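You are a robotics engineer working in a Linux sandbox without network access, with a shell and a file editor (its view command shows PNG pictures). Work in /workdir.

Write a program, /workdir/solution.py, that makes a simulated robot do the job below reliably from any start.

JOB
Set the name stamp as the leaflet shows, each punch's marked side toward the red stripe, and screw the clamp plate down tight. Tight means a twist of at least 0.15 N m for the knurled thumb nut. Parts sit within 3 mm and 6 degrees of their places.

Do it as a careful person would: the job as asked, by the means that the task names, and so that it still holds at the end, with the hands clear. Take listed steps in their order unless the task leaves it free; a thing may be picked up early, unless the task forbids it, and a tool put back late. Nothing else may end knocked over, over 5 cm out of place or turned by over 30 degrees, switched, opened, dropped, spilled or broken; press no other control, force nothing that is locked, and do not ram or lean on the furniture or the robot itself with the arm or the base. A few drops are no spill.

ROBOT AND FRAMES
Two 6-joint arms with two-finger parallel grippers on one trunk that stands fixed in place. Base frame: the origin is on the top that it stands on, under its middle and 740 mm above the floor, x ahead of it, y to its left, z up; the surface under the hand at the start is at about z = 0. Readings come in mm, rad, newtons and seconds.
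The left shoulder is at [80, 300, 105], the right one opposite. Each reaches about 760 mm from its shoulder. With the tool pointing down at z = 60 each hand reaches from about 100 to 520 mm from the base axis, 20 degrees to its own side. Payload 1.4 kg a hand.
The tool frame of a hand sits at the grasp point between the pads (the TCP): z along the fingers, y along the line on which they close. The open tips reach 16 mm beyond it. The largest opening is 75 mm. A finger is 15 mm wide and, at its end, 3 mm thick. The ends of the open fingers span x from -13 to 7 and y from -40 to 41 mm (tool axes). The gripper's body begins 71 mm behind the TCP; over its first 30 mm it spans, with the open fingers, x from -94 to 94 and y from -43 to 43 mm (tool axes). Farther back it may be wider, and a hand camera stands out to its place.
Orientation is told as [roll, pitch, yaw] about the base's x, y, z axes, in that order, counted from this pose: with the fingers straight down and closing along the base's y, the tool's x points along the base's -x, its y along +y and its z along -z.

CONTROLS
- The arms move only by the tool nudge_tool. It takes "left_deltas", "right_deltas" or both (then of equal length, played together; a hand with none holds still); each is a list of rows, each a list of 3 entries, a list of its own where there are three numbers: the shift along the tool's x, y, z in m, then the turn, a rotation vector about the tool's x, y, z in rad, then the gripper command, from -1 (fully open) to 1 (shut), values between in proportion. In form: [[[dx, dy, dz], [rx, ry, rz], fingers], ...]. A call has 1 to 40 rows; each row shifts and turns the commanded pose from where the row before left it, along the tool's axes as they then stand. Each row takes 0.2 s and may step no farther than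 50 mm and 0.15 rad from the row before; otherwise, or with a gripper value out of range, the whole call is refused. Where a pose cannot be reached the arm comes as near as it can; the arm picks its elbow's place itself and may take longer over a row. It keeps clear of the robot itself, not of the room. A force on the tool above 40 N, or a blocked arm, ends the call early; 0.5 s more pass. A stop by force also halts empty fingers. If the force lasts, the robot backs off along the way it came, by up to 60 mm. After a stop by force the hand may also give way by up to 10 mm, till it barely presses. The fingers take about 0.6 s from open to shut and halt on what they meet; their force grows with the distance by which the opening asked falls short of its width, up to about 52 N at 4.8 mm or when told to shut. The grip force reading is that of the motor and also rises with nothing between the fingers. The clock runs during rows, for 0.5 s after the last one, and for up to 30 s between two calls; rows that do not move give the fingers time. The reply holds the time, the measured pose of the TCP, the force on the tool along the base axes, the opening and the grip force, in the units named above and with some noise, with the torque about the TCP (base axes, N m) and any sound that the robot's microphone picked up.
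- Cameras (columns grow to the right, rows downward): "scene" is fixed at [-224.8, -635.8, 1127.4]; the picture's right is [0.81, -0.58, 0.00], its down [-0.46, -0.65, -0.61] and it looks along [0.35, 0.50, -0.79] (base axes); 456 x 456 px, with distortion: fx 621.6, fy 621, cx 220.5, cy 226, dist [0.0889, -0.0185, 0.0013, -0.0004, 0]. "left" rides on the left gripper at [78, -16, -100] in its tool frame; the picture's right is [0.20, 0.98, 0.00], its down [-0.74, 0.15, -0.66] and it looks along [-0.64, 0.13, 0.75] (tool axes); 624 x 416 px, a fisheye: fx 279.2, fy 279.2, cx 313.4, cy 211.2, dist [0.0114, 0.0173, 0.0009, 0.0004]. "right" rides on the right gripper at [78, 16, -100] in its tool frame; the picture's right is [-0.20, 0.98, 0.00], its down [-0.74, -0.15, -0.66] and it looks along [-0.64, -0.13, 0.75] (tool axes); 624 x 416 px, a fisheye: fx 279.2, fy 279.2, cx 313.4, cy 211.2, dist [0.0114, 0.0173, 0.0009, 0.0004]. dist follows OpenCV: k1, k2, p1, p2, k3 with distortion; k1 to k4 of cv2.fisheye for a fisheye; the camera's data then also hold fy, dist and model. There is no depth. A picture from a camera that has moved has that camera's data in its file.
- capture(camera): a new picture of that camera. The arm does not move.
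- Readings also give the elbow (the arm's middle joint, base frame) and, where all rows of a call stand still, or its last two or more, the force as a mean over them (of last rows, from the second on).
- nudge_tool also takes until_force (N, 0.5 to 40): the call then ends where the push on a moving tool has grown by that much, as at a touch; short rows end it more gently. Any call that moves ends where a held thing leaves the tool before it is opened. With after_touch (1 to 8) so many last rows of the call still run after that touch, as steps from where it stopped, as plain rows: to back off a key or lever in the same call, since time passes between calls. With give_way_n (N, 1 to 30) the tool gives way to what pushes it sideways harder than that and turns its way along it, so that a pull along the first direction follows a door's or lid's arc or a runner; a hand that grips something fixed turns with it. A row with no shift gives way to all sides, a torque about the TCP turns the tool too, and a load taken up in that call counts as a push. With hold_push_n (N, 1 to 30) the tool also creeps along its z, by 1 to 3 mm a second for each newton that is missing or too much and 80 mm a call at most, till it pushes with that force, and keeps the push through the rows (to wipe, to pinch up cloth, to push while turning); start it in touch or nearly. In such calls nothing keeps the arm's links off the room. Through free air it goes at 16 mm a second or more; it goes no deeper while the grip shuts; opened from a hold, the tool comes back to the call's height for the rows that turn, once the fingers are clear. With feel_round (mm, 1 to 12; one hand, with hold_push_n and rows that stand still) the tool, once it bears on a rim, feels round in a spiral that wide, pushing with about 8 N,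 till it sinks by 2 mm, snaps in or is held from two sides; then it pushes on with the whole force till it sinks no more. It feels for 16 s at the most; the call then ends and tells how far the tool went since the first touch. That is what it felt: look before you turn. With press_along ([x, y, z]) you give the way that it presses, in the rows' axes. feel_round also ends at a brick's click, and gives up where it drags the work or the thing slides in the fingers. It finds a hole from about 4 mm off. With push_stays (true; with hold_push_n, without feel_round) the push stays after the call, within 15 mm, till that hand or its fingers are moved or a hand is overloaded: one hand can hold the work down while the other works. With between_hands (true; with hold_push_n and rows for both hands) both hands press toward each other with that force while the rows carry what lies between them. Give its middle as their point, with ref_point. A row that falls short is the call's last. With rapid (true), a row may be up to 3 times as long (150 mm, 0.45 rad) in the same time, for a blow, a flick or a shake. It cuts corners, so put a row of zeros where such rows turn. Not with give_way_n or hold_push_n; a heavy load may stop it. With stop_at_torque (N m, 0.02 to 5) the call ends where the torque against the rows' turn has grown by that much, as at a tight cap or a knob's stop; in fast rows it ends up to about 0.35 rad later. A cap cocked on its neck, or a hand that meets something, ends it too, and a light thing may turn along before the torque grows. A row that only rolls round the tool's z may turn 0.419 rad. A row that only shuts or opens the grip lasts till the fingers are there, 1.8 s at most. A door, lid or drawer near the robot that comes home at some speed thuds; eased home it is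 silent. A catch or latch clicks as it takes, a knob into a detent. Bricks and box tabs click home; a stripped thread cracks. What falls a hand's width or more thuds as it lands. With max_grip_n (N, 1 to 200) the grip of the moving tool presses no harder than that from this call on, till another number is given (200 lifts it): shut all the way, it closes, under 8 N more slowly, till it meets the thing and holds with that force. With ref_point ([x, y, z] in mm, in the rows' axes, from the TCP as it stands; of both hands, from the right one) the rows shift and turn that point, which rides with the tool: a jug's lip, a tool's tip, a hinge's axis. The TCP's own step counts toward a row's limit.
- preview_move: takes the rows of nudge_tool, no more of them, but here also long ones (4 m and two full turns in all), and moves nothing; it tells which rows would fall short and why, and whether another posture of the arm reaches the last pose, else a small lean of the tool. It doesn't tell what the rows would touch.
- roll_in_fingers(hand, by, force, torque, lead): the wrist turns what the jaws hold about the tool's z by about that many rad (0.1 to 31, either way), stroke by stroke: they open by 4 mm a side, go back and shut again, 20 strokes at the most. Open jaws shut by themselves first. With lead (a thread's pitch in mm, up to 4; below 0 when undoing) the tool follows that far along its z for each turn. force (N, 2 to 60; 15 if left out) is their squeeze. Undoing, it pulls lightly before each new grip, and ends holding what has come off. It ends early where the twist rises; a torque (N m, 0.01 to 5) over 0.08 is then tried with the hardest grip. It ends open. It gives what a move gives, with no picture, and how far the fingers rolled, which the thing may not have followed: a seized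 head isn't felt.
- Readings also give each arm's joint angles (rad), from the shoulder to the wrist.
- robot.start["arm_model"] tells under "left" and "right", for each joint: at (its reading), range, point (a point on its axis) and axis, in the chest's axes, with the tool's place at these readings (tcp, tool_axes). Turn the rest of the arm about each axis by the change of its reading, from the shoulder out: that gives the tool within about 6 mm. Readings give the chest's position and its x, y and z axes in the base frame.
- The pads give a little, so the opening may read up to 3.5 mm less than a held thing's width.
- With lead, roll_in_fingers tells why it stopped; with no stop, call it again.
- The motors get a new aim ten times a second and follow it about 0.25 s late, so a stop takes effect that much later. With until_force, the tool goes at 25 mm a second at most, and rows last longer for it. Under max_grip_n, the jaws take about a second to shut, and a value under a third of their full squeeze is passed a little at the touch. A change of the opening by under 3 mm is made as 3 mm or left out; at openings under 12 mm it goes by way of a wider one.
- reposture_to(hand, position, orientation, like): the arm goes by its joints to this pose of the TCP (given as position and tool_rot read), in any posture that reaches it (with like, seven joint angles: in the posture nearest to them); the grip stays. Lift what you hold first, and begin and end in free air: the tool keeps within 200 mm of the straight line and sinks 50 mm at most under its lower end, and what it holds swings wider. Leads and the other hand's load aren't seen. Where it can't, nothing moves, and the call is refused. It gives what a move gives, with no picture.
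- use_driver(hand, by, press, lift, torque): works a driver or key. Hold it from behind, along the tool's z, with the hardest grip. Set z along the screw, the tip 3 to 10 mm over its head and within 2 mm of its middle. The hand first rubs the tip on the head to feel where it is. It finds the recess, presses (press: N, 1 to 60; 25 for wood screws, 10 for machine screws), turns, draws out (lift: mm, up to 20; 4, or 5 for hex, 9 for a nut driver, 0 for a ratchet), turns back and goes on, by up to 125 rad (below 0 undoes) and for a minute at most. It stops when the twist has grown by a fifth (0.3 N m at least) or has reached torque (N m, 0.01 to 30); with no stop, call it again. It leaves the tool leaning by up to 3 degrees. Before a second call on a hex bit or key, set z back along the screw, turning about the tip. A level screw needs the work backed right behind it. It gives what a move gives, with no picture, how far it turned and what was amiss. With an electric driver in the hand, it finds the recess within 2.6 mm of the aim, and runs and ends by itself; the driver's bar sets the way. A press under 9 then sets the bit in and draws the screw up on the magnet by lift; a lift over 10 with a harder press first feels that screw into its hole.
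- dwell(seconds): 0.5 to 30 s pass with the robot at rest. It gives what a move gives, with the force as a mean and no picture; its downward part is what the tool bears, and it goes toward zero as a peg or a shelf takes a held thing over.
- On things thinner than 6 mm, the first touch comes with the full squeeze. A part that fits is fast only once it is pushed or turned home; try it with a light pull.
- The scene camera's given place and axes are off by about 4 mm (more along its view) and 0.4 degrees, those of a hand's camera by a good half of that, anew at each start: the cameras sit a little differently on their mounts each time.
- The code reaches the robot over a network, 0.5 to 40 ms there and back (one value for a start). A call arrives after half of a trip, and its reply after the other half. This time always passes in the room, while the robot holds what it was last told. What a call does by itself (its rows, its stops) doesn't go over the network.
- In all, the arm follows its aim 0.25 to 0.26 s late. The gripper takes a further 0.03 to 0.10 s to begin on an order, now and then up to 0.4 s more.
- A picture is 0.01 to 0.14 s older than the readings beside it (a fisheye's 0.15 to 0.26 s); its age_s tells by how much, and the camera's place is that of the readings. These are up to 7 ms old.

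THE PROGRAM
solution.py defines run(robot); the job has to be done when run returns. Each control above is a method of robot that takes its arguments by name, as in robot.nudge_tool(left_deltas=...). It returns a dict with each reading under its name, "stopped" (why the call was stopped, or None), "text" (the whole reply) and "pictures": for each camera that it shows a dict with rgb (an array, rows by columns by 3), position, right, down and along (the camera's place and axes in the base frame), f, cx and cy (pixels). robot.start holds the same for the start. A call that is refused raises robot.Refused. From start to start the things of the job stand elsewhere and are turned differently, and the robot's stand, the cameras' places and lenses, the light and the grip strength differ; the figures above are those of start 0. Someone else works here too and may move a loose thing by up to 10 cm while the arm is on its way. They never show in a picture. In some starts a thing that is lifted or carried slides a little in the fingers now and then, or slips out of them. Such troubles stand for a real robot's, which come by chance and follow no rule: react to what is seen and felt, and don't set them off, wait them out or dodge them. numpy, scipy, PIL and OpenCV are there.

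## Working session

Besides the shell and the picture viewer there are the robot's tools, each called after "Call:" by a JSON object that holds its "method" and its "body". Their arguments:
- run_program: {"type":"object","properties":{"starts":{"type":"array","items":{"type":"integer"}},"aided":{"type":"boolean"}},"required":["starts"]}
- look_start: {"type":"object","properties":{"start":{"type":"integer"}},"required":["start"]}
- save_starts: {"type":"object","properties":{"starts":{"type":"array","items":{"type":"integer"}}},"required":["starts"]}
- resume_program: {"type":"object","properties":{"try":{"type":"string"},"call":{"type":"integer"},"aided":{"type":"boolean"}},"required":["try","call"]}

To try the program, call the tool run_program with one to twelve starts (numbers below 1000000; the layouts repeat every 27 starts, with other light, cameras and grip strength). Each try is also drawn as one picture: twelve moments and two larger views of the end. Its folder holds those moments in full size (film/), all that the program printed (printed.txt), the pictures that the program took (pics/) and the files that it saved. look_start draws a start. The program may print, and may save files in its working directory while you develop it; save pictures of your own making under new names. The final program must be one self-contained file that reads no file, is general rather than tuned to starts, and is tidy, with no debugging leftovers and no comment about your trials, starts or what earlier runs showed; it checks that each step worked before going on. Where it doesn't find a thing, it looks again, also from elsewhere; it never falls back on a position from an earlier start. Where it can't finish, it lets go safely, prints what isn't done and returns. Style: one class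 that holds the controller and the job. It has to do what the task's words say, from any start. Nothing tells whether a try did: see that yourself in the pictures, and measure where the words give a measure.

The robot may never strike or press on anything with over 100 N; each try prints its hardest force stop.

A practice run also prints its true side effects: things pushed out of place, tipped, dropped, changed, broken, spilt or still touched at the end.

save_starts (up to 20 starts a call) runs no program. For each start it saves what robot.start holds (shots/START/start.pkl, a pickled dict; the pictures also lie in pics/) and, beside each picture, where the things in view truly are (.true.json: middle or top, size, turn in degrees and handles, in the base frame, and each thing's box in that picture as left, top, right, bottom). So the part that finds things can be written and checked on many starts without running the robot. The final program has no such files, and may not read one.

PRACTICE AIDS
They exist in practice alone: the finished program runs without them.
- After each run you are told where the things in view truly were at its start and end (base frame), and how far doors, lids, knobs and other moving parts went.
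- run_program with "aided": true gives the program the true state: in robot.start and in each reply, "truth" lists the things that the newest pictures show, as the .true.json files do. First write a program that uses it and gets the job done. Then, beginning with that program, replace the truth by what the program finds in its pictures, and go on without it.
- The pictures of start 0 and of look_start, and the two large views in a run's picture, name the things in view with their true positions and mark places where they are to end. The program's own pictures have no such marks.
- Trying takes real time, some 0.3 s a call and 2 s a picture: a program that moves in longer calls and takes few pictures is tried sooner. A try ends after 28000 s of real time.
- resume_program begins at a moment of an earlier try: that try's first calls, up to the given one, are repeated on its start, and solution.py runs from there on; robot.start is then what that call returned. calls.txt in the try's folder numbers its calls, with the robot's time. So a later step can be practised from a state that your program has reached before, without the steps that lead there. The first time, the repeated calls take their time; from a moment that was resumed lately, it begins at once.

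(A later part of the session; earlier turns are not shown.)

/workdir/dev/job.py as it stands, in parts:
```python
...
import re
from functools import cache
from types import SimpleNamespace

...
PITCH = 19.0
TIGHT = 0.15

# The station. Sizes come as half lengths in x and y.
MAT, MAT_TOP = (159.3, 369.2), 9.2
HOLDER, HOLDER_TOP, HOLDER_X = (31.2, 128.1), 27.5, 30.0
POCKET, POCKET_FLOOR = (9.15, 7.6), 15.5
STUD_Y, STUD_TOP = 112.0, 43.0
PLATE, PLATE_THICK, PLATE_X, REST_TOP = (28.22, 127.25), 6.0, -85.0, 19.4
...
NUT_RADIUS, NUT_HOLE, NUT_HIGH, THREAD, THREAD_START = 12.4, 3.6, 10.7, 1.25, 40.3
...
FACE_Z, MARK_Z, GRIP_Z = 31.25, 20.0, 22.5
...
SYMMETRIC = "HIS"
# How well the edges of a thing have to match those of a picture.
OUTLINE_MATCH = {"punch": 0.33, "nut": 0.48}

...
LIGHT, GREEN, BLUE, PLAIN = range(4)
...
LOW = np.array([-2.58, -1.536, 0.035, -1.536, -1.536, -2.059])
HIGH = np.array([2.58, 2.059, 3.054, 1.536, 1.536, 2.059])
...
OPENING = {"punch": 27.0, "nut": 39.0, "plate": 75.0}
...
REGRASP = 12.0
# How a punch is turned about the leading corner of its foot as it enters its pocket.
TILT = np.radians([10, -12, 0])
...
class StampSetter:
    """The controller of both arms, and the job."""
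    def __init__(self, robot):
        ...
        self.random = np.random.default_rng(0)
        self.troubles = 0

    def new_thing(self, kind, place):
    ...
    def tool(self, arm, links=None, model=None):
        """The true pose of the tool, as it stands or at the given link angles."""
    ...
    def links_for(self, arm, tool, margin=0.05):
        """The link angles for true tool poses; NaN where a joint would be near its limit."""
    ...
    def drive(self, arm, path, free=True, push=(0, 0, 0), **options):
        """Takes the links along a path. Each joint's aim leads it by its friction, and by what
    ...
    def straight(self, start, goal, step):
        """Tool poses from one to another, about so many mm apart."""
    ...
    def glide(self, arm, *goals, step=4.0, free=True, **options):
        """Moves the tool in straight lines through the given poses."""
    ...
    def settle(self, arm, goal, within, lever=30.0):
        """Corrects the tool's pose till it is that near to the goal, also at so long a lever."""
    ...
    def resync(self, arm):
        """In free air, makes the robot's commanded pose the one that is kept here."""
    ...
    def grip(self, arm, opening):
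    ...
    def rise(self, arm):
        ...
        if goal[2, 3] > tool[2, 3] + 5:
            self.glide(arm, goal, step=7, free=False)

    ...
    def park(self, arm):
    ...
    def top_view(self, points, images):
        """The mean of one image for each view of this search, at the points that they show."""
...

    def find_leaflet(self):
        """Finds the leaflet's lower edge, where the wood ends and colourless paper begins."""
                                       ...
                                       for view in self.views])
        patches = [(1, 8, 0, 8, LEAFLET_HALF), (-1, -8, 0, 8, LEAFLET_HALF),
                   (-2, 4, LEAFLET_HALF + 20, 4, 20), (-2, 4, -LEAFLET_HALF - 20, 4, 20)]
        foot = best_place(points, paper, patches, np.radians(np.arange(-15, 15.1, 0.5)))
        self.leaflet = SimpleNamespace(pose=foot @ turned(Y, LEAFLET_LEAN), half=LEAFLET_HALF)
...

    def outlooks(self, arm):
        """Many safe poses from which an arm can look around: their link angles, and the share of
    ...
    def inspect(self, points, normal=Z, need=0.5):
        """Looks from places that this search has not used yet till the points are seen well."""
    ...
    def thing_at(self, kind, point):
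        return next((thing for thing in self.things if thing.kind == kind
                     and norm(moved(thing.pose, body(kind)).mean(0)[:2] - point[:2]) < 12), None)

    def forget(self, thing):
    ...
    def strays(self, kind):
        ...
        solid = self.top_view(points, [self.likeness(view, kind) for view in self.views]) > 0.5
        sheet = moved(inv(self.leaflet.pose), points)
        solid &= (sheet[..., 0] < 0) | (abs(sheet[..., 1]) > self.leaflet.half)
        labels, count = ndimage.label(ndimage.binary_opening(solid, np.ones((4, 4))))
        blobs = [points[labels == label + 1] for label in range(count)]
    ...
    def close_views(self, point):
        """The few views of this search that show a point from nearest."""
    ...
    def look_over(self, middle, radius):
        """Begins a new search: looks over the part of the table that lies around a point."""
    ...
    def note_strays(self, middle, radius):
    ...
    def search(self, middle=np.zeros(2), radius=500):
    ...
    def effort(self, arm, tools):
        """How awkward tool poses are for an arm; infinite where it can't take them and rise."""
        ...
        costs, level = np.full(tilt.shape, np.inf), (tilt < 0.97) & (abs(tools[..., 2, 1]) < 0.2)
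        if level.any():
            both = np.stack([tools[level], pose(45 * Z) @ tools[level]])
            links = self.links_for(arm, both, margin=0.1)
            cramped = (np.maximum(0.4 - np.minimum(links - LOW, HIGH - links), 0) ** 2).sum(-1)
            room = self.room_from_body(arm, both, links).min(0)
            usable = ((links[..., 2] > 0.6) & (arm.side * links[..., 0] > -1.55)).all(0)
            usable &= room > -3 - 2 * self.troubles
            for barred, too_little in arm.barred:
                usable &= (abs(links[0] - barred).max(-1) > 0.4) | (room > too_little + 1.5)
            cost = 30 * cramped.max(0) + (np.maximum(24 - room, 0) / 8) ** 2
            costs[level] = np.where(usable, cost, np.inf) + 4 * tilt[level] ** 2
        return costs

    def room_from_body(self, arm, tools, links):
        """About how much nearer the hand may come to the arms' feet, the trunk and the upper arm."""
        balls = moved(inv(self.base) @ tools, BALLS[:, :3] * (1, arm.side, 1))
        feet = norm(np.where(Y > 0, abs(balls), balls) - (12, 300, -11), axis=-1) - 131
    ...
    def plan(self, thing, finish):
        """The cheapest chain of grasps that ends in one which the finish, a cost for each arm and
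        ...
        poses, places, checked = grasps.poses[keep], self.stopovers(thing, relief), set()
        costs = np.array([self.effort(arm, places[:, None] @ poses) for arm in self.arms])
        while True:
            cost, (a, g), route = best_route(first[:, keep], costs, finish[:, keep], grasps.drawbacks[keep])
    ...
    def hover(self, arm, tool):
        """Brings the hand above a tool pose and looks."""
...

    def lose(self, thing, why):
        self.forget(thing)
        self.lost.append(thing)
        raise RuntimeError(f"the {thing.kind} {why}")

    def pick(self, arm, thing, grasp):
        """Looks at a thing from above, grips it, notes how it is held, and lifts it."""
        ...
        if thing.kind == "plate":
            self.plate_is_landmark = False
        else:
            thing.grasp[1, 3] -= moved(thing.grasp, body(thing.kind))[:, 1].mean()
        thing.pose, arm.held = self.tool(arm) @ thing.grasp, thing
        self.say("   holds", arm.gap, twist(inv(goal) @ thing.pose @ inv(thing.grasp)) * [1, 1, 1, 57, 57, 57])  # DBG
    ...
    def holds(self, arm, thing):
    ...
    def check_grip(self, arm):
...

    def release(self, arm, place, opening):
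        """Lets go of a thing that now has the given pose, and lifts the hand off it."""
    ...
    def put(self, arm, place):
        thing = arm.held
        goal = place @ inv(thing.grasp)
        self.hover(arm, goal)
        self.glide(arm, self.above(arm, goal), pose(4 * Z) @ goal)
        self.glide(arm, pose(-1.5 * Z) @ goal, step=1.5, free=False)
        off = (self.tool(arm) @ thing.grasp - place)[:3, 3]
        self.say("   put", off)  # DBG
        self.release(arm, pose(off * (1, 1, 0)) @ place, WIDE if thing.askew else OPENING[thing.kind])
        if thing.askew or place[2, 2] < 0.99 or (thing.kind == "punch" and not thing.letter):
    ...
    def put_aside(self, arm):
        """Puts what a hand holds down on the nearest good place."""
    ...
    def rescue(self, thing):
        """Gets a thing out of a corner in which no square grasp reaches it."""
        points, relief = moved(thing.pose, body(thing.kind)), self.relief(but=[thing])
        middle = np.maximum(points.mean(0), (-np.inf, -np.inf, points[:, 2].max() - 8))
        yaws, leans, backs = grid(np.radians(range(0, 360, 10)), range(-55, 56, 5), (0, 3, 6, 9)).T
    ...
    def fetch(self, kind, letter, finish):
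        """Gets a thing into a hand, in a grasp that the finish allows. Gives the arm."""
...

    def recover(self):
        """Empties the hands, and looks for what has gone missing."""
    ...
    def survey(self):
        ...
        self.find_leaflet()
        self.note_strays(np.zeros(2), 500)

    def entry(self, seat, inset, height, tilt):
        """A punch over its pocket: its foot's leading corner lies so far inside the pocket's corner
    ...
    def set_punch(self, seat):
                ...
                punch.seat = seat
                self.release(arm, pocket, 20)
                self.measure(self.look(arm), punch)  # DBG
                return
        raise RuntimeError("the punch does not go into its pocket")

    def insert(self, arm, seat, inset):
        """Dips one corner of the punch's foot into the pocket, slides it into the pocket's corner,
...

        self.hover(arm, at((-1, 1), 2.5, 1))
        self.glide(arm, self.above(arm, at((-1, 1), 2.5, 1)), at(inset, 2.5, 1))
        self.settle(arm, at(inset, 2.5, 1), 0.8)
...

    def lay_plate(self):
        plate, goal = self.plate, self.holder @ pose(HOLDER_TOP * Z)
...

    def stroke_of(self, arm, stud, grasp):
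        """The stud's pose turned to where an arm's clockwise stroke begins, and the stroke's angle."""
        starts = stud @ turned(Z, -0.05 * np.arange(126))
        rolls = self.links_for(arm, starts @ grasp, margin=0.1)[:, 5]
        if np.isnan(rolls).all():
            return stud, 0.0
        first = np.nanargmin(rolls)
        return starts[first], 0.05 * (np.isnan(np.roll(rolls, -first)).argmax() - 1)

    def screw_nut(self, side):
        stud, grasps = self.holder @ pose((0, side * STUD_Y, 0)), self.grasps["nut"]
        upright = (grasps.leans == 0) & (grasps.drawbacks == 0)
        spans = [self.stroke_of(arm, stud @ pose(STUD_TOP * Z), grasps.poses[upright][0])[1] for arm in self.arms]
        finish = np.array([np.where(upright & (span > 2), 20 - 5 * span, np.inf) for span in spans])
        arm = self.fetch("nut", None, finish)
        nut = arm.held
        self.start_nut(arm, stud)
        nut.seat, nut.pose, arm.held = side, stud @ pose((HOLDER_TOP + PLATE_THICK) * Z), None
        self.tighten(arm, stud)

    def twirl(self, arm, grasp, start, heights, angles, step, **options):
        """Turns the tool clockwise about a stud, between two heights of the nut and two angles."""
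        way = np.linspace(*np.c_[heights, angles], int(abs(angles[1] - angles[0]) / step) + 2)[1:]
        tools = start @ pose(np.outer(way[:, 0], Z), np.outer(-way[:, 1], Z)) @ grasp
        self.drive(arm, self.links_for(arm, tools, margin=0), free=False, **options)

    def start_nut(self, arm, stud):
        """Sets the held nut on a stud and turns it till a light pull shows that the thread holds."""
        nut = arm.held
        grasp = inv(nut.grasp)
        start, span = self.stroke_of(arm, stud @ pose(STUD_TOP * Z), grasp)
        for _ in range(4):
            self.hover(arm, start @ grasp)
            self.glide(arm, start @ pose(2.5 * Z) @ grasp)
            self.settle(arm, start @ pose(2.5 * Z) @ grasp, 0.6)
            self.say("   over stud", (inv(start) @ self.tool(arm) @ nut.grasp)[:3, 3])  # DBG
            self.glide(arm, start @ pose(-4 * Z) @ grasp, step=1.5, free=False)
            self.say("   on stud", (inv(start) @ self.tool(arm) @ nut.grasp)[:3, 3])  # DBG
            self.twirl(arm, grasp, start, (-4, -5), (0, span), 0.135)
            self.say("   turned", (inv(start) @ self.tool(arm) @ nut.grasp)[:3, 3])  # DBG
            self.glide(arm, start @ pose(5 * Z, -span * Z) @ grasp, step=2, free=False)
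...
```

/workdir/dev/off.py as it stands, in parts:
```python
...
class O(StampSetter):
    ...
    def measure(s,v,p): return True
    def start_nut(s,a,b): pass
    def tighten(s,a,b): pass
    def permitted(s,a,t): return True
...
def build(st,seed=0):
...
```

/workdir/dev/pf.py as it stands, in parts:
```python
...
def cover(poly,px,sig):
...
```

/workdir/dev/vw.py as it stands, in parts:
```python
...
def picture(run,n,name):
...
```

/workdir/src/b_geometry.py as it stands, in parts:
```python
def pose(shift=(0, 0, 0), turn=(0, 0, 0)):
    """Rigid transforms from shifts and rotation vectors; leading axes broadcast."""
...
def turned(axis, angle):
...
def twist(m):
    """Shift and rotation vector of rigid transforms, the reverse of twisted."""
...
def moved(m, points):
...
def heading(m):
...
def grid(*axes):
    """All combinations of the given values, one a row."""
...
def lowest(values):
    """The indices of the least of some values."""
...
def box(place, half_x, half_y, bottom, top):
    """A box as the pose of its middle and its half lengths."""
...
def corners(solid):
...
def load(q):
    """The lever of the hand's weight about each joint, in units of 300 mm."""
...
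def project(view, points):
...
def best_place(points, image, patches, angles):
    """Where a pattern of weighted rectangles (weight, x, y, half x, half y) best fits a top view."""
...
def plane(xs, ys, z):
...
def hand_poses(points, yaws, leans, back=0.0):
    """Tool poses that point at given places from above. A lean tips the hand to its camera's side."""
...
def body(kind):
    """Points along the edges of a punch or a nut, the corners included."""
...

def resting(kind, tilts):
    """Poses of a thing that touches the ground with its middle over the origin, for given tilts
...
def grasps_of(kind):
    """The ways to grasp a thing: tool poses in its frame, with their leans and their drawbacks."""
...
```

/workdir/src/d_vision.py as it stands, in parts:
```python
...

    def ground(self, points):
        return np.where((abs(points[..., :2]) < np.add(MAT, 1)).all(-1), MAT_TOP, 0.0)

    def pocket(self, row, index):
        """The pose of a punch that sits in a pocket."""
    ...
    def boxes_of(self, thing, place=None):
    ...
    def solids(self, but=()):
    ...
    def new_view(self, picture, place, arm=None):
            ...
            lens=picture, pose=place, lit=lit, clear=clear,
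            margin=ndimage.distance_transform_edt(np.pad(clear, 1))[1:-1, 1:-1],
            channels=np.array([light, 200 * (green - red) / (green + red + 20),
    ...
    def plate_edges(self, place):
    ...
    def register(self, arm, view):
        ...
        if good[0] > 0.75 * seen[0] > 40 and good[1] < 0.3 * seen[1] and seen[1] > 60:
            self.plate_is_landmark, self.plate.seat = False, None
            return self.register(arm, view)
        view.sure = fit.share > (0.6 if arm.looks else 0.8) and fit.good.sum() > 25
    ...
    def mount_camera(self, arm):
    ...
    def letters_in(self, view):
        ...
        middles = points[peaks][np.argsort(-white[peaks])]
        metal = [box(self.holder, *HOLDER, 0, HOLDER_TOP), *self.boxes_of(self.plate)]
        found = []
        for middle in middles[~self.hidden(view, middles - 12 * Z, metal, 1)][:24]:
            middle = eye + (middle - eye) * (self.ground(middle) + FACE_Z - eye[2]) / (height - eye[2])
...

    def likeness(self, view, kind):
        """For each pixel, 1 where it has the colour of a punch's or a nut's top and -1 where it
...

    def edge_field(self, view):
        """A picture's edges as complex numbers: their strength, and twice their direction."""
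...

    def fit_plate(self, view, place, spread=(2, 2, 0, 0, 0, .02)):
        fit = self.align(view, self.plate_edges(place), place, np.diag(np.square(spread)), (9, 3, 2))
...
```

```bash
cd /workdir && cat > /tmp/e3.py <<'EOF'
import sys; sys.path.insert(0,'dev'); from ed import *
sub('a_head.py','from functools import cache\n','from functools import cache, partial\n')
sub('a_head.py','''# How well the edges of a thing have to match those of a picture.
''','''# How well the edges of a thing have to match those of the pictures when it is first found.
''')
sub('c_motion.py','''        self.troubles = 0
''','''        self.surveyed, self.tight, self.troubles = False, [], 0
''')

# vision
cut('d_vision.py','''    def ground(self''','''    def pocket(''','''    def metal(self):
        return [box(self.holder, *HOLDER, 0, HOLDER_TOP), *self.boxes_of(self.plate)]

    def ground(self, points):
        """The height of the table, the mat, the holder or the plate at given places."""
        heights = np.zeros(points.shape[:-1])
        for place, half in [box(np.eye(4), *np.add(MAT, 1), 0, MAT_TOP), *self.metal()]:
            inside = (abs((points - place[:3, 3])[..., :2] @ place[:2, :2]) < half[:2]).all(-1)
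            heights = np.where(inside, place[2, 3] + half[2], heights)
        return heights

''')
sub('d_vision.py','''            margin=ndimage.distance_transform_edt(np.pad(clear, 1))[1:-1, 1:-1],''',
'''            margin=cv2.distanceTransform(np.pad(clear, 1).astype(np.uint8), cv2.DIST_L2, 5)[1:-1, 1:-1],''')
sub('d_vision.py','''            self.plate_is_landmark, self.plate.seat = False, None
            return self.register(arm, view)''','''            self.plate_is_landmark = False
            if not self.plate.seat:
                self.lost.append(self.plate)
            return self.register(arm, view)''')
sub('d_vision.py','''        metal = [box(self.holder, *HOLDER, 0, HOLDER_TOP), *self.boxes_of(self.plate)]
''','')
sub('d_vision.py','''middles - 12 * Z, metal, 1)''','''middles - 12 * Z, self.metal(), 1)''')
cut('d_vision.py','''    def likeness(self''','''    def edge_field(''','''    def cover(self, view, solids, grown):
        """The pixels that some solids cover."""
        covered = np.zeros(view.clear.shape, np.uint8)
        for place, half in solids:
            long = np.eye(3)[half.argmax()]
            cuts = np.linspace(-half.max(), half.max(), int(half.max() / 25) + 2)
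            for a, b in zip(cuts, cuts[1:]):
                piece = place @ pose((a + b) / 2 * long), half * (1 - long) + (b - a) / 2 * long + grown
                outline = project(view, corners(piece))
                if np.ptp(outline, axis=0).max() < 400:
                    cv2.fillConvexPoly(covered, cv2.convexHull(outline.round().astype(np.int32)), 1)
        return covered > 0

    def likeness(self, view, kind):
        """For each pixel, 1 where it has the colour of a punch's or a nut's top and -1 where it
        hasn't; 0 where the hand or something known may be seen, but for bare metal tops."""
        tops = self.cover(view, [box(place, *half[:2] - 1.5, half[2], half[2])
                                 for place, half in self.metal()], 0)
        pockets = [box(self.pocket(*seat), *POCKET[::-1], *[HOLDER_TOP - POCKET_FLOOR] * 2) for seat in SEATS]
        known = self.cover(view, self.solids(but=[self.holder, self.plate]) + pockets, 1.5)
        shown = view.clear * ~(known | (self.cover(view, self.metal(), 1.5) & ~tops))
        light = view.channels[LIGHT]
        blue = view.channels[BLUE] - np.percentile(view.channels[BLUE][view.clear > 0], 30)
        if kind == "punch":
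            bright = np.percentile(np.r_[light[tops & (shown > 0)], 0], 70)
            like = np.minimum(blue - 18, np.where(tops, 0.6 * bright - light, np.inf))
        else:
            like = np.maximum(-8 - blue, np.where(tops, -np.inf, light - 200))
        like = np.where(shown > 0, np.clip(like / 3, -1, 1), -1).astype(np.float32)
        return shown * cv2.morphologyEx(like, cv2.MORPH_CLOSE, np.ones((9, 9)))

''')
cut('d_vision.py','''    def fit_plate(self''','','''    def fit_plate(self, views, place, spread, reaches=(9, 3, 2)):
        """Fits the plate's edges to pictures. Gives its pose and the share of the edges found."""
        doubt, good, seen = np.diag(np.square(spread)), 0, 10
        for view in views:
            fit = self.align(view, self.plate_edges(place), place, doubt, reaches)
            place, doubt = fit.change @ place, fit.doubt
            good, seen = good + fit.good.sum(), seen + fit.seen.sum()
        return place, good / seen

    def measure(self, view, thing):
        """Where a picture shows a thing, near to its noted pose; None if it isn't there."""
        if thing.kind == "plate":
            place, match = self.fit_plate([view], thing.pose, (2, 2, 0, 0, 0, 0.02))
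            enough = 0.55
        elif thing.letter:
            starts = pose(grid((-3, 0, 3), (-3, 0, 3), 0)) @ thing.pose
            place, match = max((self.fit_letter(view, thing.letter, start) for start in starts),
                               key=lambda fit: fit[1])
            enough = 0.68
        else:
            place, match = self.refit(view, thing, (3, 3, 0, 0, 0, 0.15 * (thing.kind == "punch")))
            enough = 0.33
        self.say("   measure", thing.kind, thing.letter, twist(inv(thing.pose) @ place) * [1, 1, 1, 57, 57, 57], round(match, 2))  # DBG
        return place if match > enough else None

    def has_slid(self, view, arm):
        """Looks whether the thing in a hand has slid down in the fingers, and notes how far."""
        thing = arm.held
        starts = pose(np.outer(range(-18, 0), Z)) @ thing.pose
        places, matches = self.fit_outline([view], thing.kind, starts, (0.3, 0.3, 1, 0, 0, 0))
        slid = matches[0] > self.refit(view, thing, (0.3, 0.3, 0.3, 0, 0, 0))[1] + 0.12
        if slid:
            self.say("   slid", (places[0] - thing.pose)[:3, 3], "%.2f" % matches[0])  # DBG
            thing.pose, thing.grasp = places[0], inv(self.tool(arm)) @ places[0]
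        return slid
''')

# room
sub('e_room.py','''            self.glide(arm, goal, step=7, free=False)''','''            path = self.links_for(arm, self.straight(tool, goal, 7), margin=-0.3)
            self.drive(arm, np.vstack([self.links(arm), path[~np.isnan(path[:, 0])]]), free=False)''')

# search
cut('f_search.py','''    def find_leaflet(self''','''        patches = [(1, 8''','''    def colourless(self, points):
        """From -1 to 1, how far the views of this search agree on grey or white at the points."""
        return self.top_view(points, [view.clear * np.clip(2 - abs(view.channels[GREEN]) / 5, -1, 1)
                                      for view in self.views])

    def before_leaflet(self, points):
        sheet = moved(inv(self.leaflet.pose), points)
        return (sheet[..., 0] < 0) | (abs(sheet[..., 1]) > self.leaflet.half)

    def find_leaflet(self):
        """Finds the leaflet's lower edge, where the wood ends and the paper begins."""
        points = plane(np.arange(MAT[0] + 2, 300, 2), np.arange(-450, 450, 2), 6)
''')
sub('f_search.py','''best_place(points, paper, patches''','''best_place(points, self.colourless(points), patches''')
sub('f_search.py','''    def outlooks(self''','''    def find_plate(self):
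        """Finds the plate as a long grey patch, or else where it was last, or on the holder."""
        self.look_over(self.plate.pose[:3, 3], 260)
        points = plane(np.arange(-260, 261, 3), np.arange(-460, 461, 3), REST_TOP)
        open_ground = (abs(points - self.holder[:3, 3])[..., :2] > np.add(HOLDER, 8)).any(-1)
        grey = self.colourless(points) * open_ground * self.before_leaflet(points)
        patch = best_place(points, grey, [(2, 0, 0, *PLATE), (-1, 0, 0, *np.add(PLATE, 20))],
                           np.radians(range(-90, 90, 2)))
        for rough in (patch, self.plate.pose, self.holder):
            views, fits = self.close_views(rough[:3, 3]), []
            for height, turn in grid((MAT_TOP, REST_TOP, 30, 45), (0, np.pi)):
                place = pose((*rough[:2, 3], height), (heading(rough) + turn) * Z)
                place, _ = self.fit_plate(views, place, (6, 6, 6, 0.15, 0.08, 0.05), (18, 10, 5))
                fits.append(self.fit_plate(views, place, (2, 2, 2, 0.05, 0.02, 0.02), (5, 3, 2)))
            place, match = max(fits, key=lambda fit: fit[1])
            self.say("  find plate", len(views), twist(rough) * [1, 1, 1, 57, 57, 57], twist(place) * [1, 1, 1, 57, 57, 57], np.array([f[1] for f in fits]))  # DBG
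            if match > 0.65:
                self.plate.pose = place
                return
        raise RuntimeError("the plate is not found")

    def outlooks(self''')
sub('f_search.py','''        sheet = moved(inv(self.leaflet.pose), points)
        solid &= (sheet[..., 0] < 0) | (abs(sheet[..., 1]) > self.leaflet.half)
''','''        solid &= self.before_leaflet(points)
''')
sub('f_search.py','''norm(moved(thing.pose, body(kind)).mean(0)[:2] - point[:2]) < 12), None)''','''norm(middle_of(thing)[:2] - point[:2]) < 12), None)''')
sub('b_geometry.py','''def resting(''','''def middle_of(thing):
    return moved(thing.pose, body(thing.kind)).mean(0)


def resting(''')

# handling
cut('g_handle.py','''        if level.any():''','''    def room_from_body(''','''        both = np.stack([tools[level], pose(45 * Z) @ tools[level]])
        links = self.links_for(arm, both, margin=0.1)
        reached = ((links[..., 2] > 0.6) & (arm.side * links[..., 0] > -1.55)).all(0)
        if reached.any():
            level[level], both, links = reached, both[:, reached], links[:, reached]
            cramped = (np.maximum(0.4 - np.minimum(links - LOW, HIGH - links), 0) ** 2).sum(-1)
            room = self.room_from_body(arm, both, links).min(0)
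            usable = room > -3 - 2 * self.troubles
            for barred, too_little in arm.barred:
                usable &= (abs(links[0] - barred).max(-1) > 0.4) | (room > too_little + 1.5)
            cost = 30 * cramped.max(0) + (np.maximum(24 - room, 0) / 8) ** 2
            costs[level] = np.where(usable, cost, np.inf) + 4 * tilt[level] ** 2
        return costs

''')
sub('g_handle.py','''        costs = np.array([self.effort(arm, places[:, None] @ poses) for arm in self.arms])
''','''        costs = np.array([[self.effort(arm, place @ poses) for place in places] for arm in self.arms])
''')
sub('g_handle.py','''        self.forget(thing)
        self.lost.append(thing)
        raise RuntimeError(f"the {thing.kind} {why}")''','''        self.miss(thing)
        raise RuntimeError(f"the {thing.kind} {why}")''')
sub('g_handle.py','''    def lose(self''','''    def miss(self, thing):
        self.forget(thing)
        self.lost.append(thing)
        self.plate_is_landmark &= thing is not self.plate

    def lose(self''')
sub('g_handle.py','''        thing = arm.held
        goal = place @ inv(thing.grasp)
        self.hover(arm, goal)
''','''        thing = arm.held
        view = self.hover(arm, place @ inv(thing.grasp))
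        if thing.kind == "plate":
            self.watch_plate(view, arm)
        else:
            self.has_slid(view, arm)
        goal = place @ inv(thing.grasp)
''')
sub('g_handle.py','''    def release(self''','''    def watch_plate(self, view, arm):
        """Notes how the plate lies in the fingers. Tells whether the picture showed that."""
        for spread, reaches in (((.5, 2, 2, .05, .005, .008), (9, 3, 2)),
                                ((1, 5, 8, .1, .03, .02), (25, 14, 7, 3, 2))):
            place, match = self.fit_plate([view], self.plate.pose, spread, reaches)
            self.say("   plate in hand", twist(inv(self.plate.pose) @ place) * [1, 1, 1, 57, 57, 57], "%.2f" % match, "at", twist(inv(self.holder @ pose(HOLDER_TOP * Z)) @ place) * [1, 1, 1, 57, 57, 57])  # DBG
            if match > 0.55:
                self.plate.pose, self.plate.grasp = place, inv(self.tool(arm)) @ place
                return True
        return False

    def release(self''')
sub('g_handle.py','''        points, relief = moved(thing.pose, body(thing.kind)), self.relief(but=[thing])
''','''        if thing is self.plate:
            self.lose(thing, "can't be reached")
        points, relief = moved(thing.pose, body(thing.kind)), self.relief(but=[thing])
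''')
cut('g_handle.py','''    def recover(self''','','''    def empty_hands(self):
        for arm in self.arms:
            if arm.held:
                self.grip(arm, 0)
                if self.holds(arm, arm.held):
                    self.put_aside(arm)
                else:
                    self.miss(arm.held)
                    arm.held = None

    def move_away(self, thing):
        link = self.plan(thing, np.zeros((2, len(self.grasps[thing.kind].poses))))
        if np.isfinite(link.cost):
            self.pick(link.arm, thing, link.grasp)
            self.put_aside(link.arm)
        else:
            self.rescue(thing)

    def recover(self):
        """Empties the hands, looks for what has gone missing, and clears the holder and the plate."""
        for arm in self.arms:
            arm.barred = []
        self.empty_hands()
        while self.lost:
            thing = self.lost[-1]
            if thing is self.plate:
                self.find_plate()
            else:
                self.search(thing.pose[:3, 3], 125)
            self.lost = [other for other in self.lost if other is not thing]
        for thing in self.things:
            if not thing.seat and thing.pose[2, 3] > 12 and self.ground(middle_of(thing)) > MAT_TOP + 1:
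                self.move_away(thing)
''')

# job
sub('h_job.py','''        self.note_strays(np.zeros(2), 500)
''','''        self.note_strays(np.zeros(2), 500)
        self.surveyed = True
''')
sub('h_job.py','''                self.release(arm, pocket, 20)
                self.measure(self.look(arm), punch)  # DBG
                return
''','''                return self.release(arm, pocket, 20)
''')
sub('h_job.py','''        self.hover(arm, at((-1, 1), 2.5, 1))
''','''        if self.has_slid(self.hover(arm, at((-1, 1), 2.5, 1)), arm):
            raise RuntimeError("the punch has slid in the fingers")
''')
cut('h_job.py','''    def lay_plate(self''','''    def stroke_of(''','''    def check_lines(self):
        """Looks whether each punch stands in its pocket and shows its letter."""
        self.views, doubtful = [], [thing for thing in self.things if thing.seat]
        for _ in range(3):
            self.inspect(np.array([punch.pose[:3, 3] + FACE_Z * Z for punch in doubtful]), need=0.3)
            doubtful = [punch for punch in doubtful if not any(
                place is not None and norm((place - punch.pose)[:3, 3]) < 4 for place in (
                    self.measure(view, punch) for view in self.close_views(punch.pose[:3, 3])))]
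            if not doubtful:
                return
        self.lose(doubtful[0], "does not stand in its pocket")

    def lay_plate(self):
        self.check_lines()
        plate, goal, grasps = self.plate, self.holder @ pose(HOLDER_TOP * Z), self.grasps["plate"]
        unsuited = np.where((grasps.leans >= 15) & (grasps.drawbacks == 0), 0, np.inf)
        finish = [self.effort(arm, goal @ grasps.poses) + unsuited for arm in self.arms]
        arm = self.fetch("plate", None, np.array(finish))

        def at(height, shift=(0, 0)):
            return pose((*shift, height)) @ goal @ inv(plate.grasp)

        def higher_end(place):
            return moved(inv(goal) @ place, [-STUD_Y * Y, STUD_Y * Y])[:, 2].max()

        def watch(view):
            if not self.watch_plate(view, arm):
                raise RuntimeError("the plate is not seen in the fingers")
            return higher_end(plate.pose)

        watch(self.look(arm))
        for _ in range(5):
            watch(self.hover(arm, at(0)))
            self.glide(arm, at(23))
            self.settle(arm, at(23), 0.6, lever=STUD_Y)
            self.glide(arm, at(15), step=1.5, free=False)
            circling = [at(15 - turn / 3, 2 * np.array([np.cos(turn), np.sin(turn)]))
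                        for turn in np.linspace(0, 6 * np.pi, 30)]
            self.drive(arm, self.links_for(arm, np.array(circling), margin=0), free=False)
            if watch(self.look(arm)) < 13.5:
                self.glide(arm, at(1), step=2, free=False, push=(0, 0, -2))
                if watch(self.look(arm)) < 10:
                    break
        else:
            raise RuntimeError("the plate does not go over the punches and studs")
        self.release(arm, goal, 75)
        place, match = self.fit_plate([self.look(arm)], goal, (0.5, 0.5, 4, 0.02, 0.03, 0.005))
        self.say("   laid", twist(inv(goal) @ place) * [1, 1, 1, 57, 57, 57], "%.2f" % match)  # DBG
        if match < 0.5 or higher_end(place) > 8:
            self.lose(plate, "does not lie on the holder")
        plate.seat, self.plate_is_landmark = "holder", True

''')
cut('h_job.py','''    def stroke_of(''','','''    def stroke_of(self, arm, stud, grasp):
        """The stud's pose turned to where an arm's clockwise stroke begins, and the stroke's angle."""
        starts = stud @ turned(Z, -0.05 * np.arange(126))
        rolls = self.links_for(arm, starts @ pose(STUD_TOP * Z) @ grasp, margin=0.1)[:, 5]
        if np.isnan(rolls).all():
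            return stud, 0.0
        first = np.nanargmin(rolls)
        return starts[first], 0.05 * (np.isnan(np.roll(rolls, -first)).argmax() - 1)

    def stroke_costs(self, stud, leans):
        """For each arm and each lean of the hand, how poorly it can turn a nut on the stud."""
        spans = np.array([[self.stroke_of(arm, stud, grasp)[1] for grasp in hand_poses(8 * Z, 0, leans, 10)]
                          for arm in self.arms])
        return np.where(spans > 1, 5 * (4.2 - spans) + leans / 5, np.inf)

    def screw_nut(self, side):
        stud, grasps = self.holder @ pose((0, side * STUD_Y, 0)), self.grasps["nut"]
        costs = self.stroke_costs(stud, NUT_LEANS)
        if not any(thing.seat == side for thing in self.things):
            finish = np.full((2, len(grasps.leans)), np.inf)
            for lean, cost in zip(NUT_LEANS, costs.T):
                finish[:, (grasps.leans == lean) & (grasps.drawbacks == 0)] = cost[:, None]
            self.start_nut(self.fetch("nut", None, finish), stud, side)
        arm, lean = lowest(costs)
        nut = next(thing for thing in self.things if thing.seat == side)
        self.tighten(self.arms[arm], nut, stud, hand_poses(9 * Z, 0, NUT_LEANS[lean], 10))
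        self.tight.append(side)

    def twirl(self, arm, grasp, start, heights, angles, step, **options):
        """Turns the tool clockwise about a stud, between two heights of the nut and two angles."""
        way = np.linspace(*np.c_[heights, angles], int(abs(angles[1] - angles[0]) / step) + 2)[1:]
        tools = start @ pose(np.outer(way[:, 0], Z), np.outer(-way[:, 1], Z)) @ grasp
        self.drive(arm, self.links_for(arm, tools, margin=-0.1), free=False, **options)

    def start_nut(self, arm, stud, side):
        """Sets the held nut on a stud and turns it till a light pull shows that the thread holds."""
        nut = arm.held
        grasp = inv(nut.grasp)
        start, span = self.stroke_of(arm, stud, grasp)
        over = start @ pose((STUD_TOP + 2.5) * Z) @ grasp
        for _ in range(4):
            if self.has_slid(self.hover(arm, over), arm):
                raise RuntimeError("the nut has slid in the fingers")
            self.glide(arm, over)
            self.settle(arm, over, 0.6)
            self.say("   over stud", (inv(start) @ nut.pose)[:3, 3])  # DBG
            self.glide(arm, pose(-6.5 * Z) @ over, step=1.5, free=False)
            self.say("   on stud", (inv(start) @ nut.pose)[:3, 3])  # DBG
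            self.twirl(arm, grasp, start, (STUD_TOP - 4, STUD_TOP - 5), (0, span), 0.135)
            self.say("   turned", (inv(start) @ nut.pose)[:3, 3])  # DBG
            turned_on = self.tool(arm)
            self.glide(arm, pose(7.5 * Z) @ turned_on, step=2, free=False)
            self.say("   pulled", (inv(start) @ nut.pose)[:3, 3], arm.gap)  # DBG
            self.check_grip(arm)
            if (self.tool(arm) - turned_on)[2, 3] < 3:
                self.glide(arm, turned_on, step=3, free=False)
                nut.seat = side
                return self.release(arm, stud @ pose(THREAD_START * Z), OPENING["nut"])
        raise RuntimeError("the nut does not catch the thread")

    def tighten(self, arm, nut, stud, grasp):
        """Runs a nut down stroke by stroke, then makes sure of the twist that it bears."""
        start, span = self.stroke_of(arm, stud, grasp)
        bottom, snug = HOLDER_TOP + PLATE_THICK, False

        def angle():
            return (1 - heading(inv(start) @ self.tool(arm) @ inv(grasp))) % (2 * np.pi) - 1

        arm.opening = OPENING["nut"]
        self.hover(arm, start @ pose(nut.pose[2, 3] * Z) @ grasp)
        for _ in range(int(70 / span)):
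            height, first = nut.pose[2, 3], 0.2 * span * snug
            self.twirl(arm, grasp, start, (height, height), (angle(), first), 0.4, rapid=True)
            self.settle(arm, start @ pose(height * Z, -first * Z) @ grasp, 1.2, lever=0)
            self.say("   regrip", "%.1f" % height, (inv(start) @ self.tool(arm) @ inv(grasp))[:3, 3])  # DBG
            self.grip(arm, 0)
            if abs(arm.gap - 2 * NUT_RADIUS) > 3.5:
                self.grip(arm, OPENING["nut"])
                self.lose(nut, "is not on its stud")
            try:
                if snug and self.bears_twist(arm, grasp, start, height, first):
                    return
                snug = False
                self.twirl(arm, grasp, start, (height, height - span * THREAD / (2 * np.pi)),
                           (angle(), span), 0.3, rapid=True, stop_at_torque=0.25)
            except RuntimeError as trouble:
                self.say("   ", trouble)  # DBG
                snug = True
            finally:
                self.say("   stroke", "%.2f" % angle(), (inv(start) @ self.tool(arm) @ inv(grasp))[:3, 3], arm.reply[arm.name + "_wrist_torque"], arm.gap)  # DBG
                nut.pose[2, 3] = max(height - (angle() - first) * THREAD / (2 * np.pi), bottom)
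                self.grip(arm, OPENING["nut"])
            if arm.astray:
                self.resync(arm)
        raise RuntimeError("the nut does not get tight")

    def bears_twist(self, arm, grasp, start, height, first):
        """Turns on slowly. Tells whether the nut resists with more than the twist that is asked
        for and the wrist's friction together."""
        for angle in first + np.arange(0, 0.6, 0.1):
            self.twirl(arm, grasp, start, (height, height), (angle, angle + 0.1), 0.03)
            self.say("   twist", "%.1f" % angle, arm.reply[arm.name + "_wrist_torque"])  # DBG
            if arm.reply[arm.name + "_wrist_torque"][2] > TIGHT + WRIST_FRICTION:
                return True
        return False

    def open_steps(self):
        """What is left to do, in its order: the words for each step, and its function."""
        taken = [thing.seat for thing in self.things]
        steps = [] if self.surveyed else [("the survey of the table", self.survey)]
        steps += [(f"punch {index + 1} of line {row + 1}", partial(self.set_punch, (row, index)))
                  for row, index in SEATS if (row, index) not in taken]
        steps += [] if self.plate.seat else [("the clamp plate", self.lay_plate)]
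        return steps + [(f"the {arm.name} nut", partial(self.screw_nut, arm.side))
                        for arm in self.arms if arm.side not in self.tight]

    def attempt(self, task, *actions):
        """Does a step of the job. Tells whether it went without trouble."""
        try:
            for action in actions:
                action()
        except (RuntimeError, self.robot.Refused) as trouble:
            print(f"Trouble with {task}: {trouble}.")
            self.say("TROUBLE", task, trouble)  # DBG
            return False
        return True

    def clear_hands(self):
        for arm in sorted(self.arms, key=lambda arm: arm.parked):
            self.park(arm)

    def work(self):
        for arm in self.arms:
            self.mount_camera(arm)
        for _ in range(70):
            if not self.open_steps() or self.troubles > 7:
                break
            task, step = self.open_steps()[0]
            self.troubles = 0 if self.attempt(task, self.recover, step) else self.troubles + 1
        for _ in range(4):
            if self.attempt("clearing the hands", self.empty_hands, self.clear_hands):
                break
        if self.open_steps():
            print("Not done: " + ", ".join(task for task, _ in self.open_steps()) + ".")


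def run(robot):
    StampSetter(robot).work()
''')
sub('a_head.py','''TIGHT = 0.15
''','''TIGHT, WRIST_FRICTION = 0.15, 0.18
''')
sub('a_head.py','''# How a punch is turned''','''# How far the hand may lean, in degrees, while it turns a nut.
NUT_LEANS = np.array([0, 10])
# How a punch is turned''')
EOF
python3 /tmp/e3.py && cat > dev/harness.py <<'EOF'


# ---- development harness ----
import os, pickle, time, traceback, json, resource
np.set_printoptions(precision=2, suppress=True, linewidth=250)


class Proxy:
    def __init__(s, robot, n=0):
        s.r, s.n, s.start, s.Refused, s.clock, s.truth = robot, n, robot.start, robot.Refused, 0, None

    def __getattr__(s, name):
        f = getattr(s.r, name)

        def call(**k):
            s.n += 1
            if s.clock > LIMIT:
                raise KeyError("time limit of the harness")
            r = f(**k)
            s.clock = r.get("clock", s.clock)
            if r.get("truth"):
                s.truth = r["truth"]
            for line in r["text"].split("\n"):
                if "sound" in line or "heard" in line or "out of reach" in line or "stopped" in line:
                    print("%d %.0f   !! %s" % (s.n, s.clock, line[:200]), file=open("log.txt", "a"))
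            return r
        return call


class Dev(StampSetter):
    count = -1

    def say(s, *a):
        print(getattr(s.robot, "n", 0), "%.0f" % getattr(s.robot, "clock", 0), *a, file=open("log.txt", "a"))

    def look(s, arm):
        v = super().look(arm)
        if not v.sure or norm(v.fit.six[:3]) > 5 or v.fit.share < .7:
            s.say("   view", arm.name, "sure" if v.sure else "UNSURE", "%.2f" % v.fit.share, v.fit.good.sum(), v.fit.six * [1, 1, 1, 57, 57, 57])
        pickle.dump((s.robot.n, arm.name, v.pose, s.tool(arm), arm.gap, s.robot.truth, s.base, arm.held and arm.held.grasp), open("views.pkl", "ab"))
        return v

    def attempt(s, task, *a):
        s.count += 1
        state = {k: v for k, v in s.__dict__.items() if k not in ("robot", "views", "patterns", "grasps", "mount_camera")}
        state["arms"] = [SimpleNamespace(**{**arm.__dict__, "window": SimpleNamespace(lens={k: v for k, v in arm.window.lens.items() if k != "rgb"}, margin=arm.window.margin)}) for arm in s.arms]
        pickle.dump(state, open("ck_%02d_%d.pkl" % (s.count, s.robot.n), "wb"))
        s.say("==", task, "real %.0f cpu %.0f MB %d" % (time.time() - T0, time.process_time(), resource.getrusage(0).ru_maxrss // 1024))
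        return super().attempt(task, *a)


T0 = time.time()


def run(robot):
    try:
        if RESUME:
            s = Scenario.__new__(Scenario)
            s.__dict__.update(pickle.load(open(RESUME, "rb")))
            s.robot, s.views = Proxy(robot, int(RESUME[:-4].split("_")[-1])), []
            s.patterns, s.grasps = s.letter_patterns(), {kind: grasps_of(kind) for kind in OPENING}
            s.count -= 1
            s.mount_camera = lambda arm: None
        else:
            s = Scenario(Proxy(robot))
        s.work()
        s.say("END real %.0f cpu %.0f" % (time.time() - T0, time.process_time()))
    except Exception:
        print(traceback.format_exc(), file=open("log.txt", "a"))
        raise


Scenario, LIMIT, RESUME = Dev, 2700, None
EOF
cat > build.sh <<'EOF'
# usage: sh build.sh [dev [SCENARIO_FILE] | final]
cd /workdir; cat src/[a-z]_*.py > dev/job.py
if [ "$1" = dev ]; then cat dev/job.py dev/harness.py $2 > solution.py; fi
if [ "$1" = final ]; then grep -v '# DBG$' dev/job.py | cat -s > /tmp/s.py; python3 dev/tidy.py; fi
python3 -m py_compile dev/job.py solution.py
EOF
sh build.sh dev; python3 -m pyflakes dev/job.py 2>&1 | head; sed -i 's/def start_nut(s,a,b): pass/def start_nut(s,a,b,side): a.held.seat=side; a.held.pose=b; a.held=None/; s/def tighten(s,a,b): pass/def tighten(s,*a): pass/' dev/off.py; python3 /tmp/o.py >/dev/null; cat > /tmp/o.py <<'EOF'
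import sys,resource; sys.path.insert(0,'dev')
from off import *
m=lambda t:print(t,resource.getrusage(0).ru_maxrss//1024,'MB',round(time.process_time(),1))
j,L=build(14); m('build')
t=[t for t in j.things if t.kind=='punch' and not t.letter][1]
f=np.where(abs(j.grasps['punch'].leans-15)<15,0,np.inf)[None].repeat(2,0)
j.plan(t,f); m('plan')
EOF
python3 /tmp/o.py; python3 dev/off.py 10
```

```text
python3.13: No module named pyflakes
build 122 MB 3.7
plan 150 MB 14.0
10 [] [1, 2, 1, 1, 2, 1, 3, 1, 1, 1, 1, 1, 2, ('P', 1), 1, 1] 21 46s []
```

```bash
cd /workdir && for s in 17 30 42 52 29 31 45; do grep -B3 "torque grew" runs/020_start$s/log.txt | grep regrip | awk '{printf "%s ", $4}'; done; echo; python3 - <<'EOF'
import sys; sys.path.insert(0,'dev'); from ed import *
sub('h_job.py','''        self.hover(arm, start @ pose(nut.pose[2, 3] * Z) @ grasp)
''','''        around = start @ pose(nut.pose[2, 3] * Z) @ grasp
        self.hover(arm, around)
        self.glide(arm, around)
''')
EOF
cat > dev/sc1.py <<'EOF'


class Sabotage(Dev):
    """odd seeds: drops punches over holder and plate; even seeds: drops the plate"""
    done = ()

    def drop(s, arm, xy):
        tool = s.tool(arm)
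        goal = pose(np.r_[xy - arm.held.pose[:2, 3], 0]) @ tool
        s.hover(arm, goal)
        s.say("SABOTAGE", arm.held.kind, arm.held.letter, arm.held.pose[:3, 3])
        s.grip(arm, 75 if arm.held.kind == "plate" else 40)
        raise RuntimeError("sabotage")

    @property
    def rng(s):
        return np.random.default_rng(int(abs(s.robot.start["left_position"][0]) * 10) + s.count)

    @property
    def plates(s):
        return int(os.getcwd().split("start")[-1].split("/")[0]) % 2 == 0 if "start" in os.getcwd() else int(abs(s.robot.start["left_position"][0]) * 10) % 2 == 0

    def insert(s, arm, seat, inset):
        if seat[1] >= 2 and seat not in s.done:
            s.done += (seat,)
            r = s.rng
            s.drop(arm, np.array([r.choice([30, -85]) + r.uniform(-22, 22), -arm.side * r.uniform(-100, 20)]))
        return super().insert(arm, seat, inset)

    def check_lines(s):
        pass

    def fetch(s, kind, letter, finish):
        arm = super().fetch(kind, letter, finish)
        if kind == "plate" and len(s.done) < 4:
            s.done += (0,)
            r = s.rng
            s.drop(arm, np.array([r.uniform(-120, 10), r.uniform(-50, 50)]))
        if kind == "nut" and len(s.done) < 6:
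            s.done += (0,)
            r = s.rng
            s.drop(arm, np.array([r.uniform(15, 45), arm.side * r.uniform(0, 110)]))
        return arm

    def open_steps(s):
        steps = super().open_steps()
        if s.plates:
            return [t for t in steps if not t[0].startswith("punch") and "right" not in t[0]]
        return [t for t in steps if "survey" in t[0] or "line 1" in t[0]]


Scenario, LIMIT = Sabotage, 1100
EOF
sh build.sh dev dev/sc1.py; python3 - <<'EOF'
import pickle
for i in (0,1,5,7,12,16,21,23,24): print(i,int(abs(pickle.load(open(f'/workdir/shots/{i}/start.pkl','rb'))["left_position"][0])*10)%2,end=' | ')
EOF
```

```text
33.8 33.5 33.7 33.5 33.5 33.5 33.7 33.5 33.5 33.5 33.5 33.5 33.7 33.5 33.5 33.5 33.5 33.5 33.5 33.5 33.5 33.5 33.5 33.5 35.4 34.6 33.5 33.5 33.8 33.5 
0 0 | 1 1 | 5 1 | 7 0 | 12 0 | 16 0 | 21 0 | 23 1 | 24 0 | 
```

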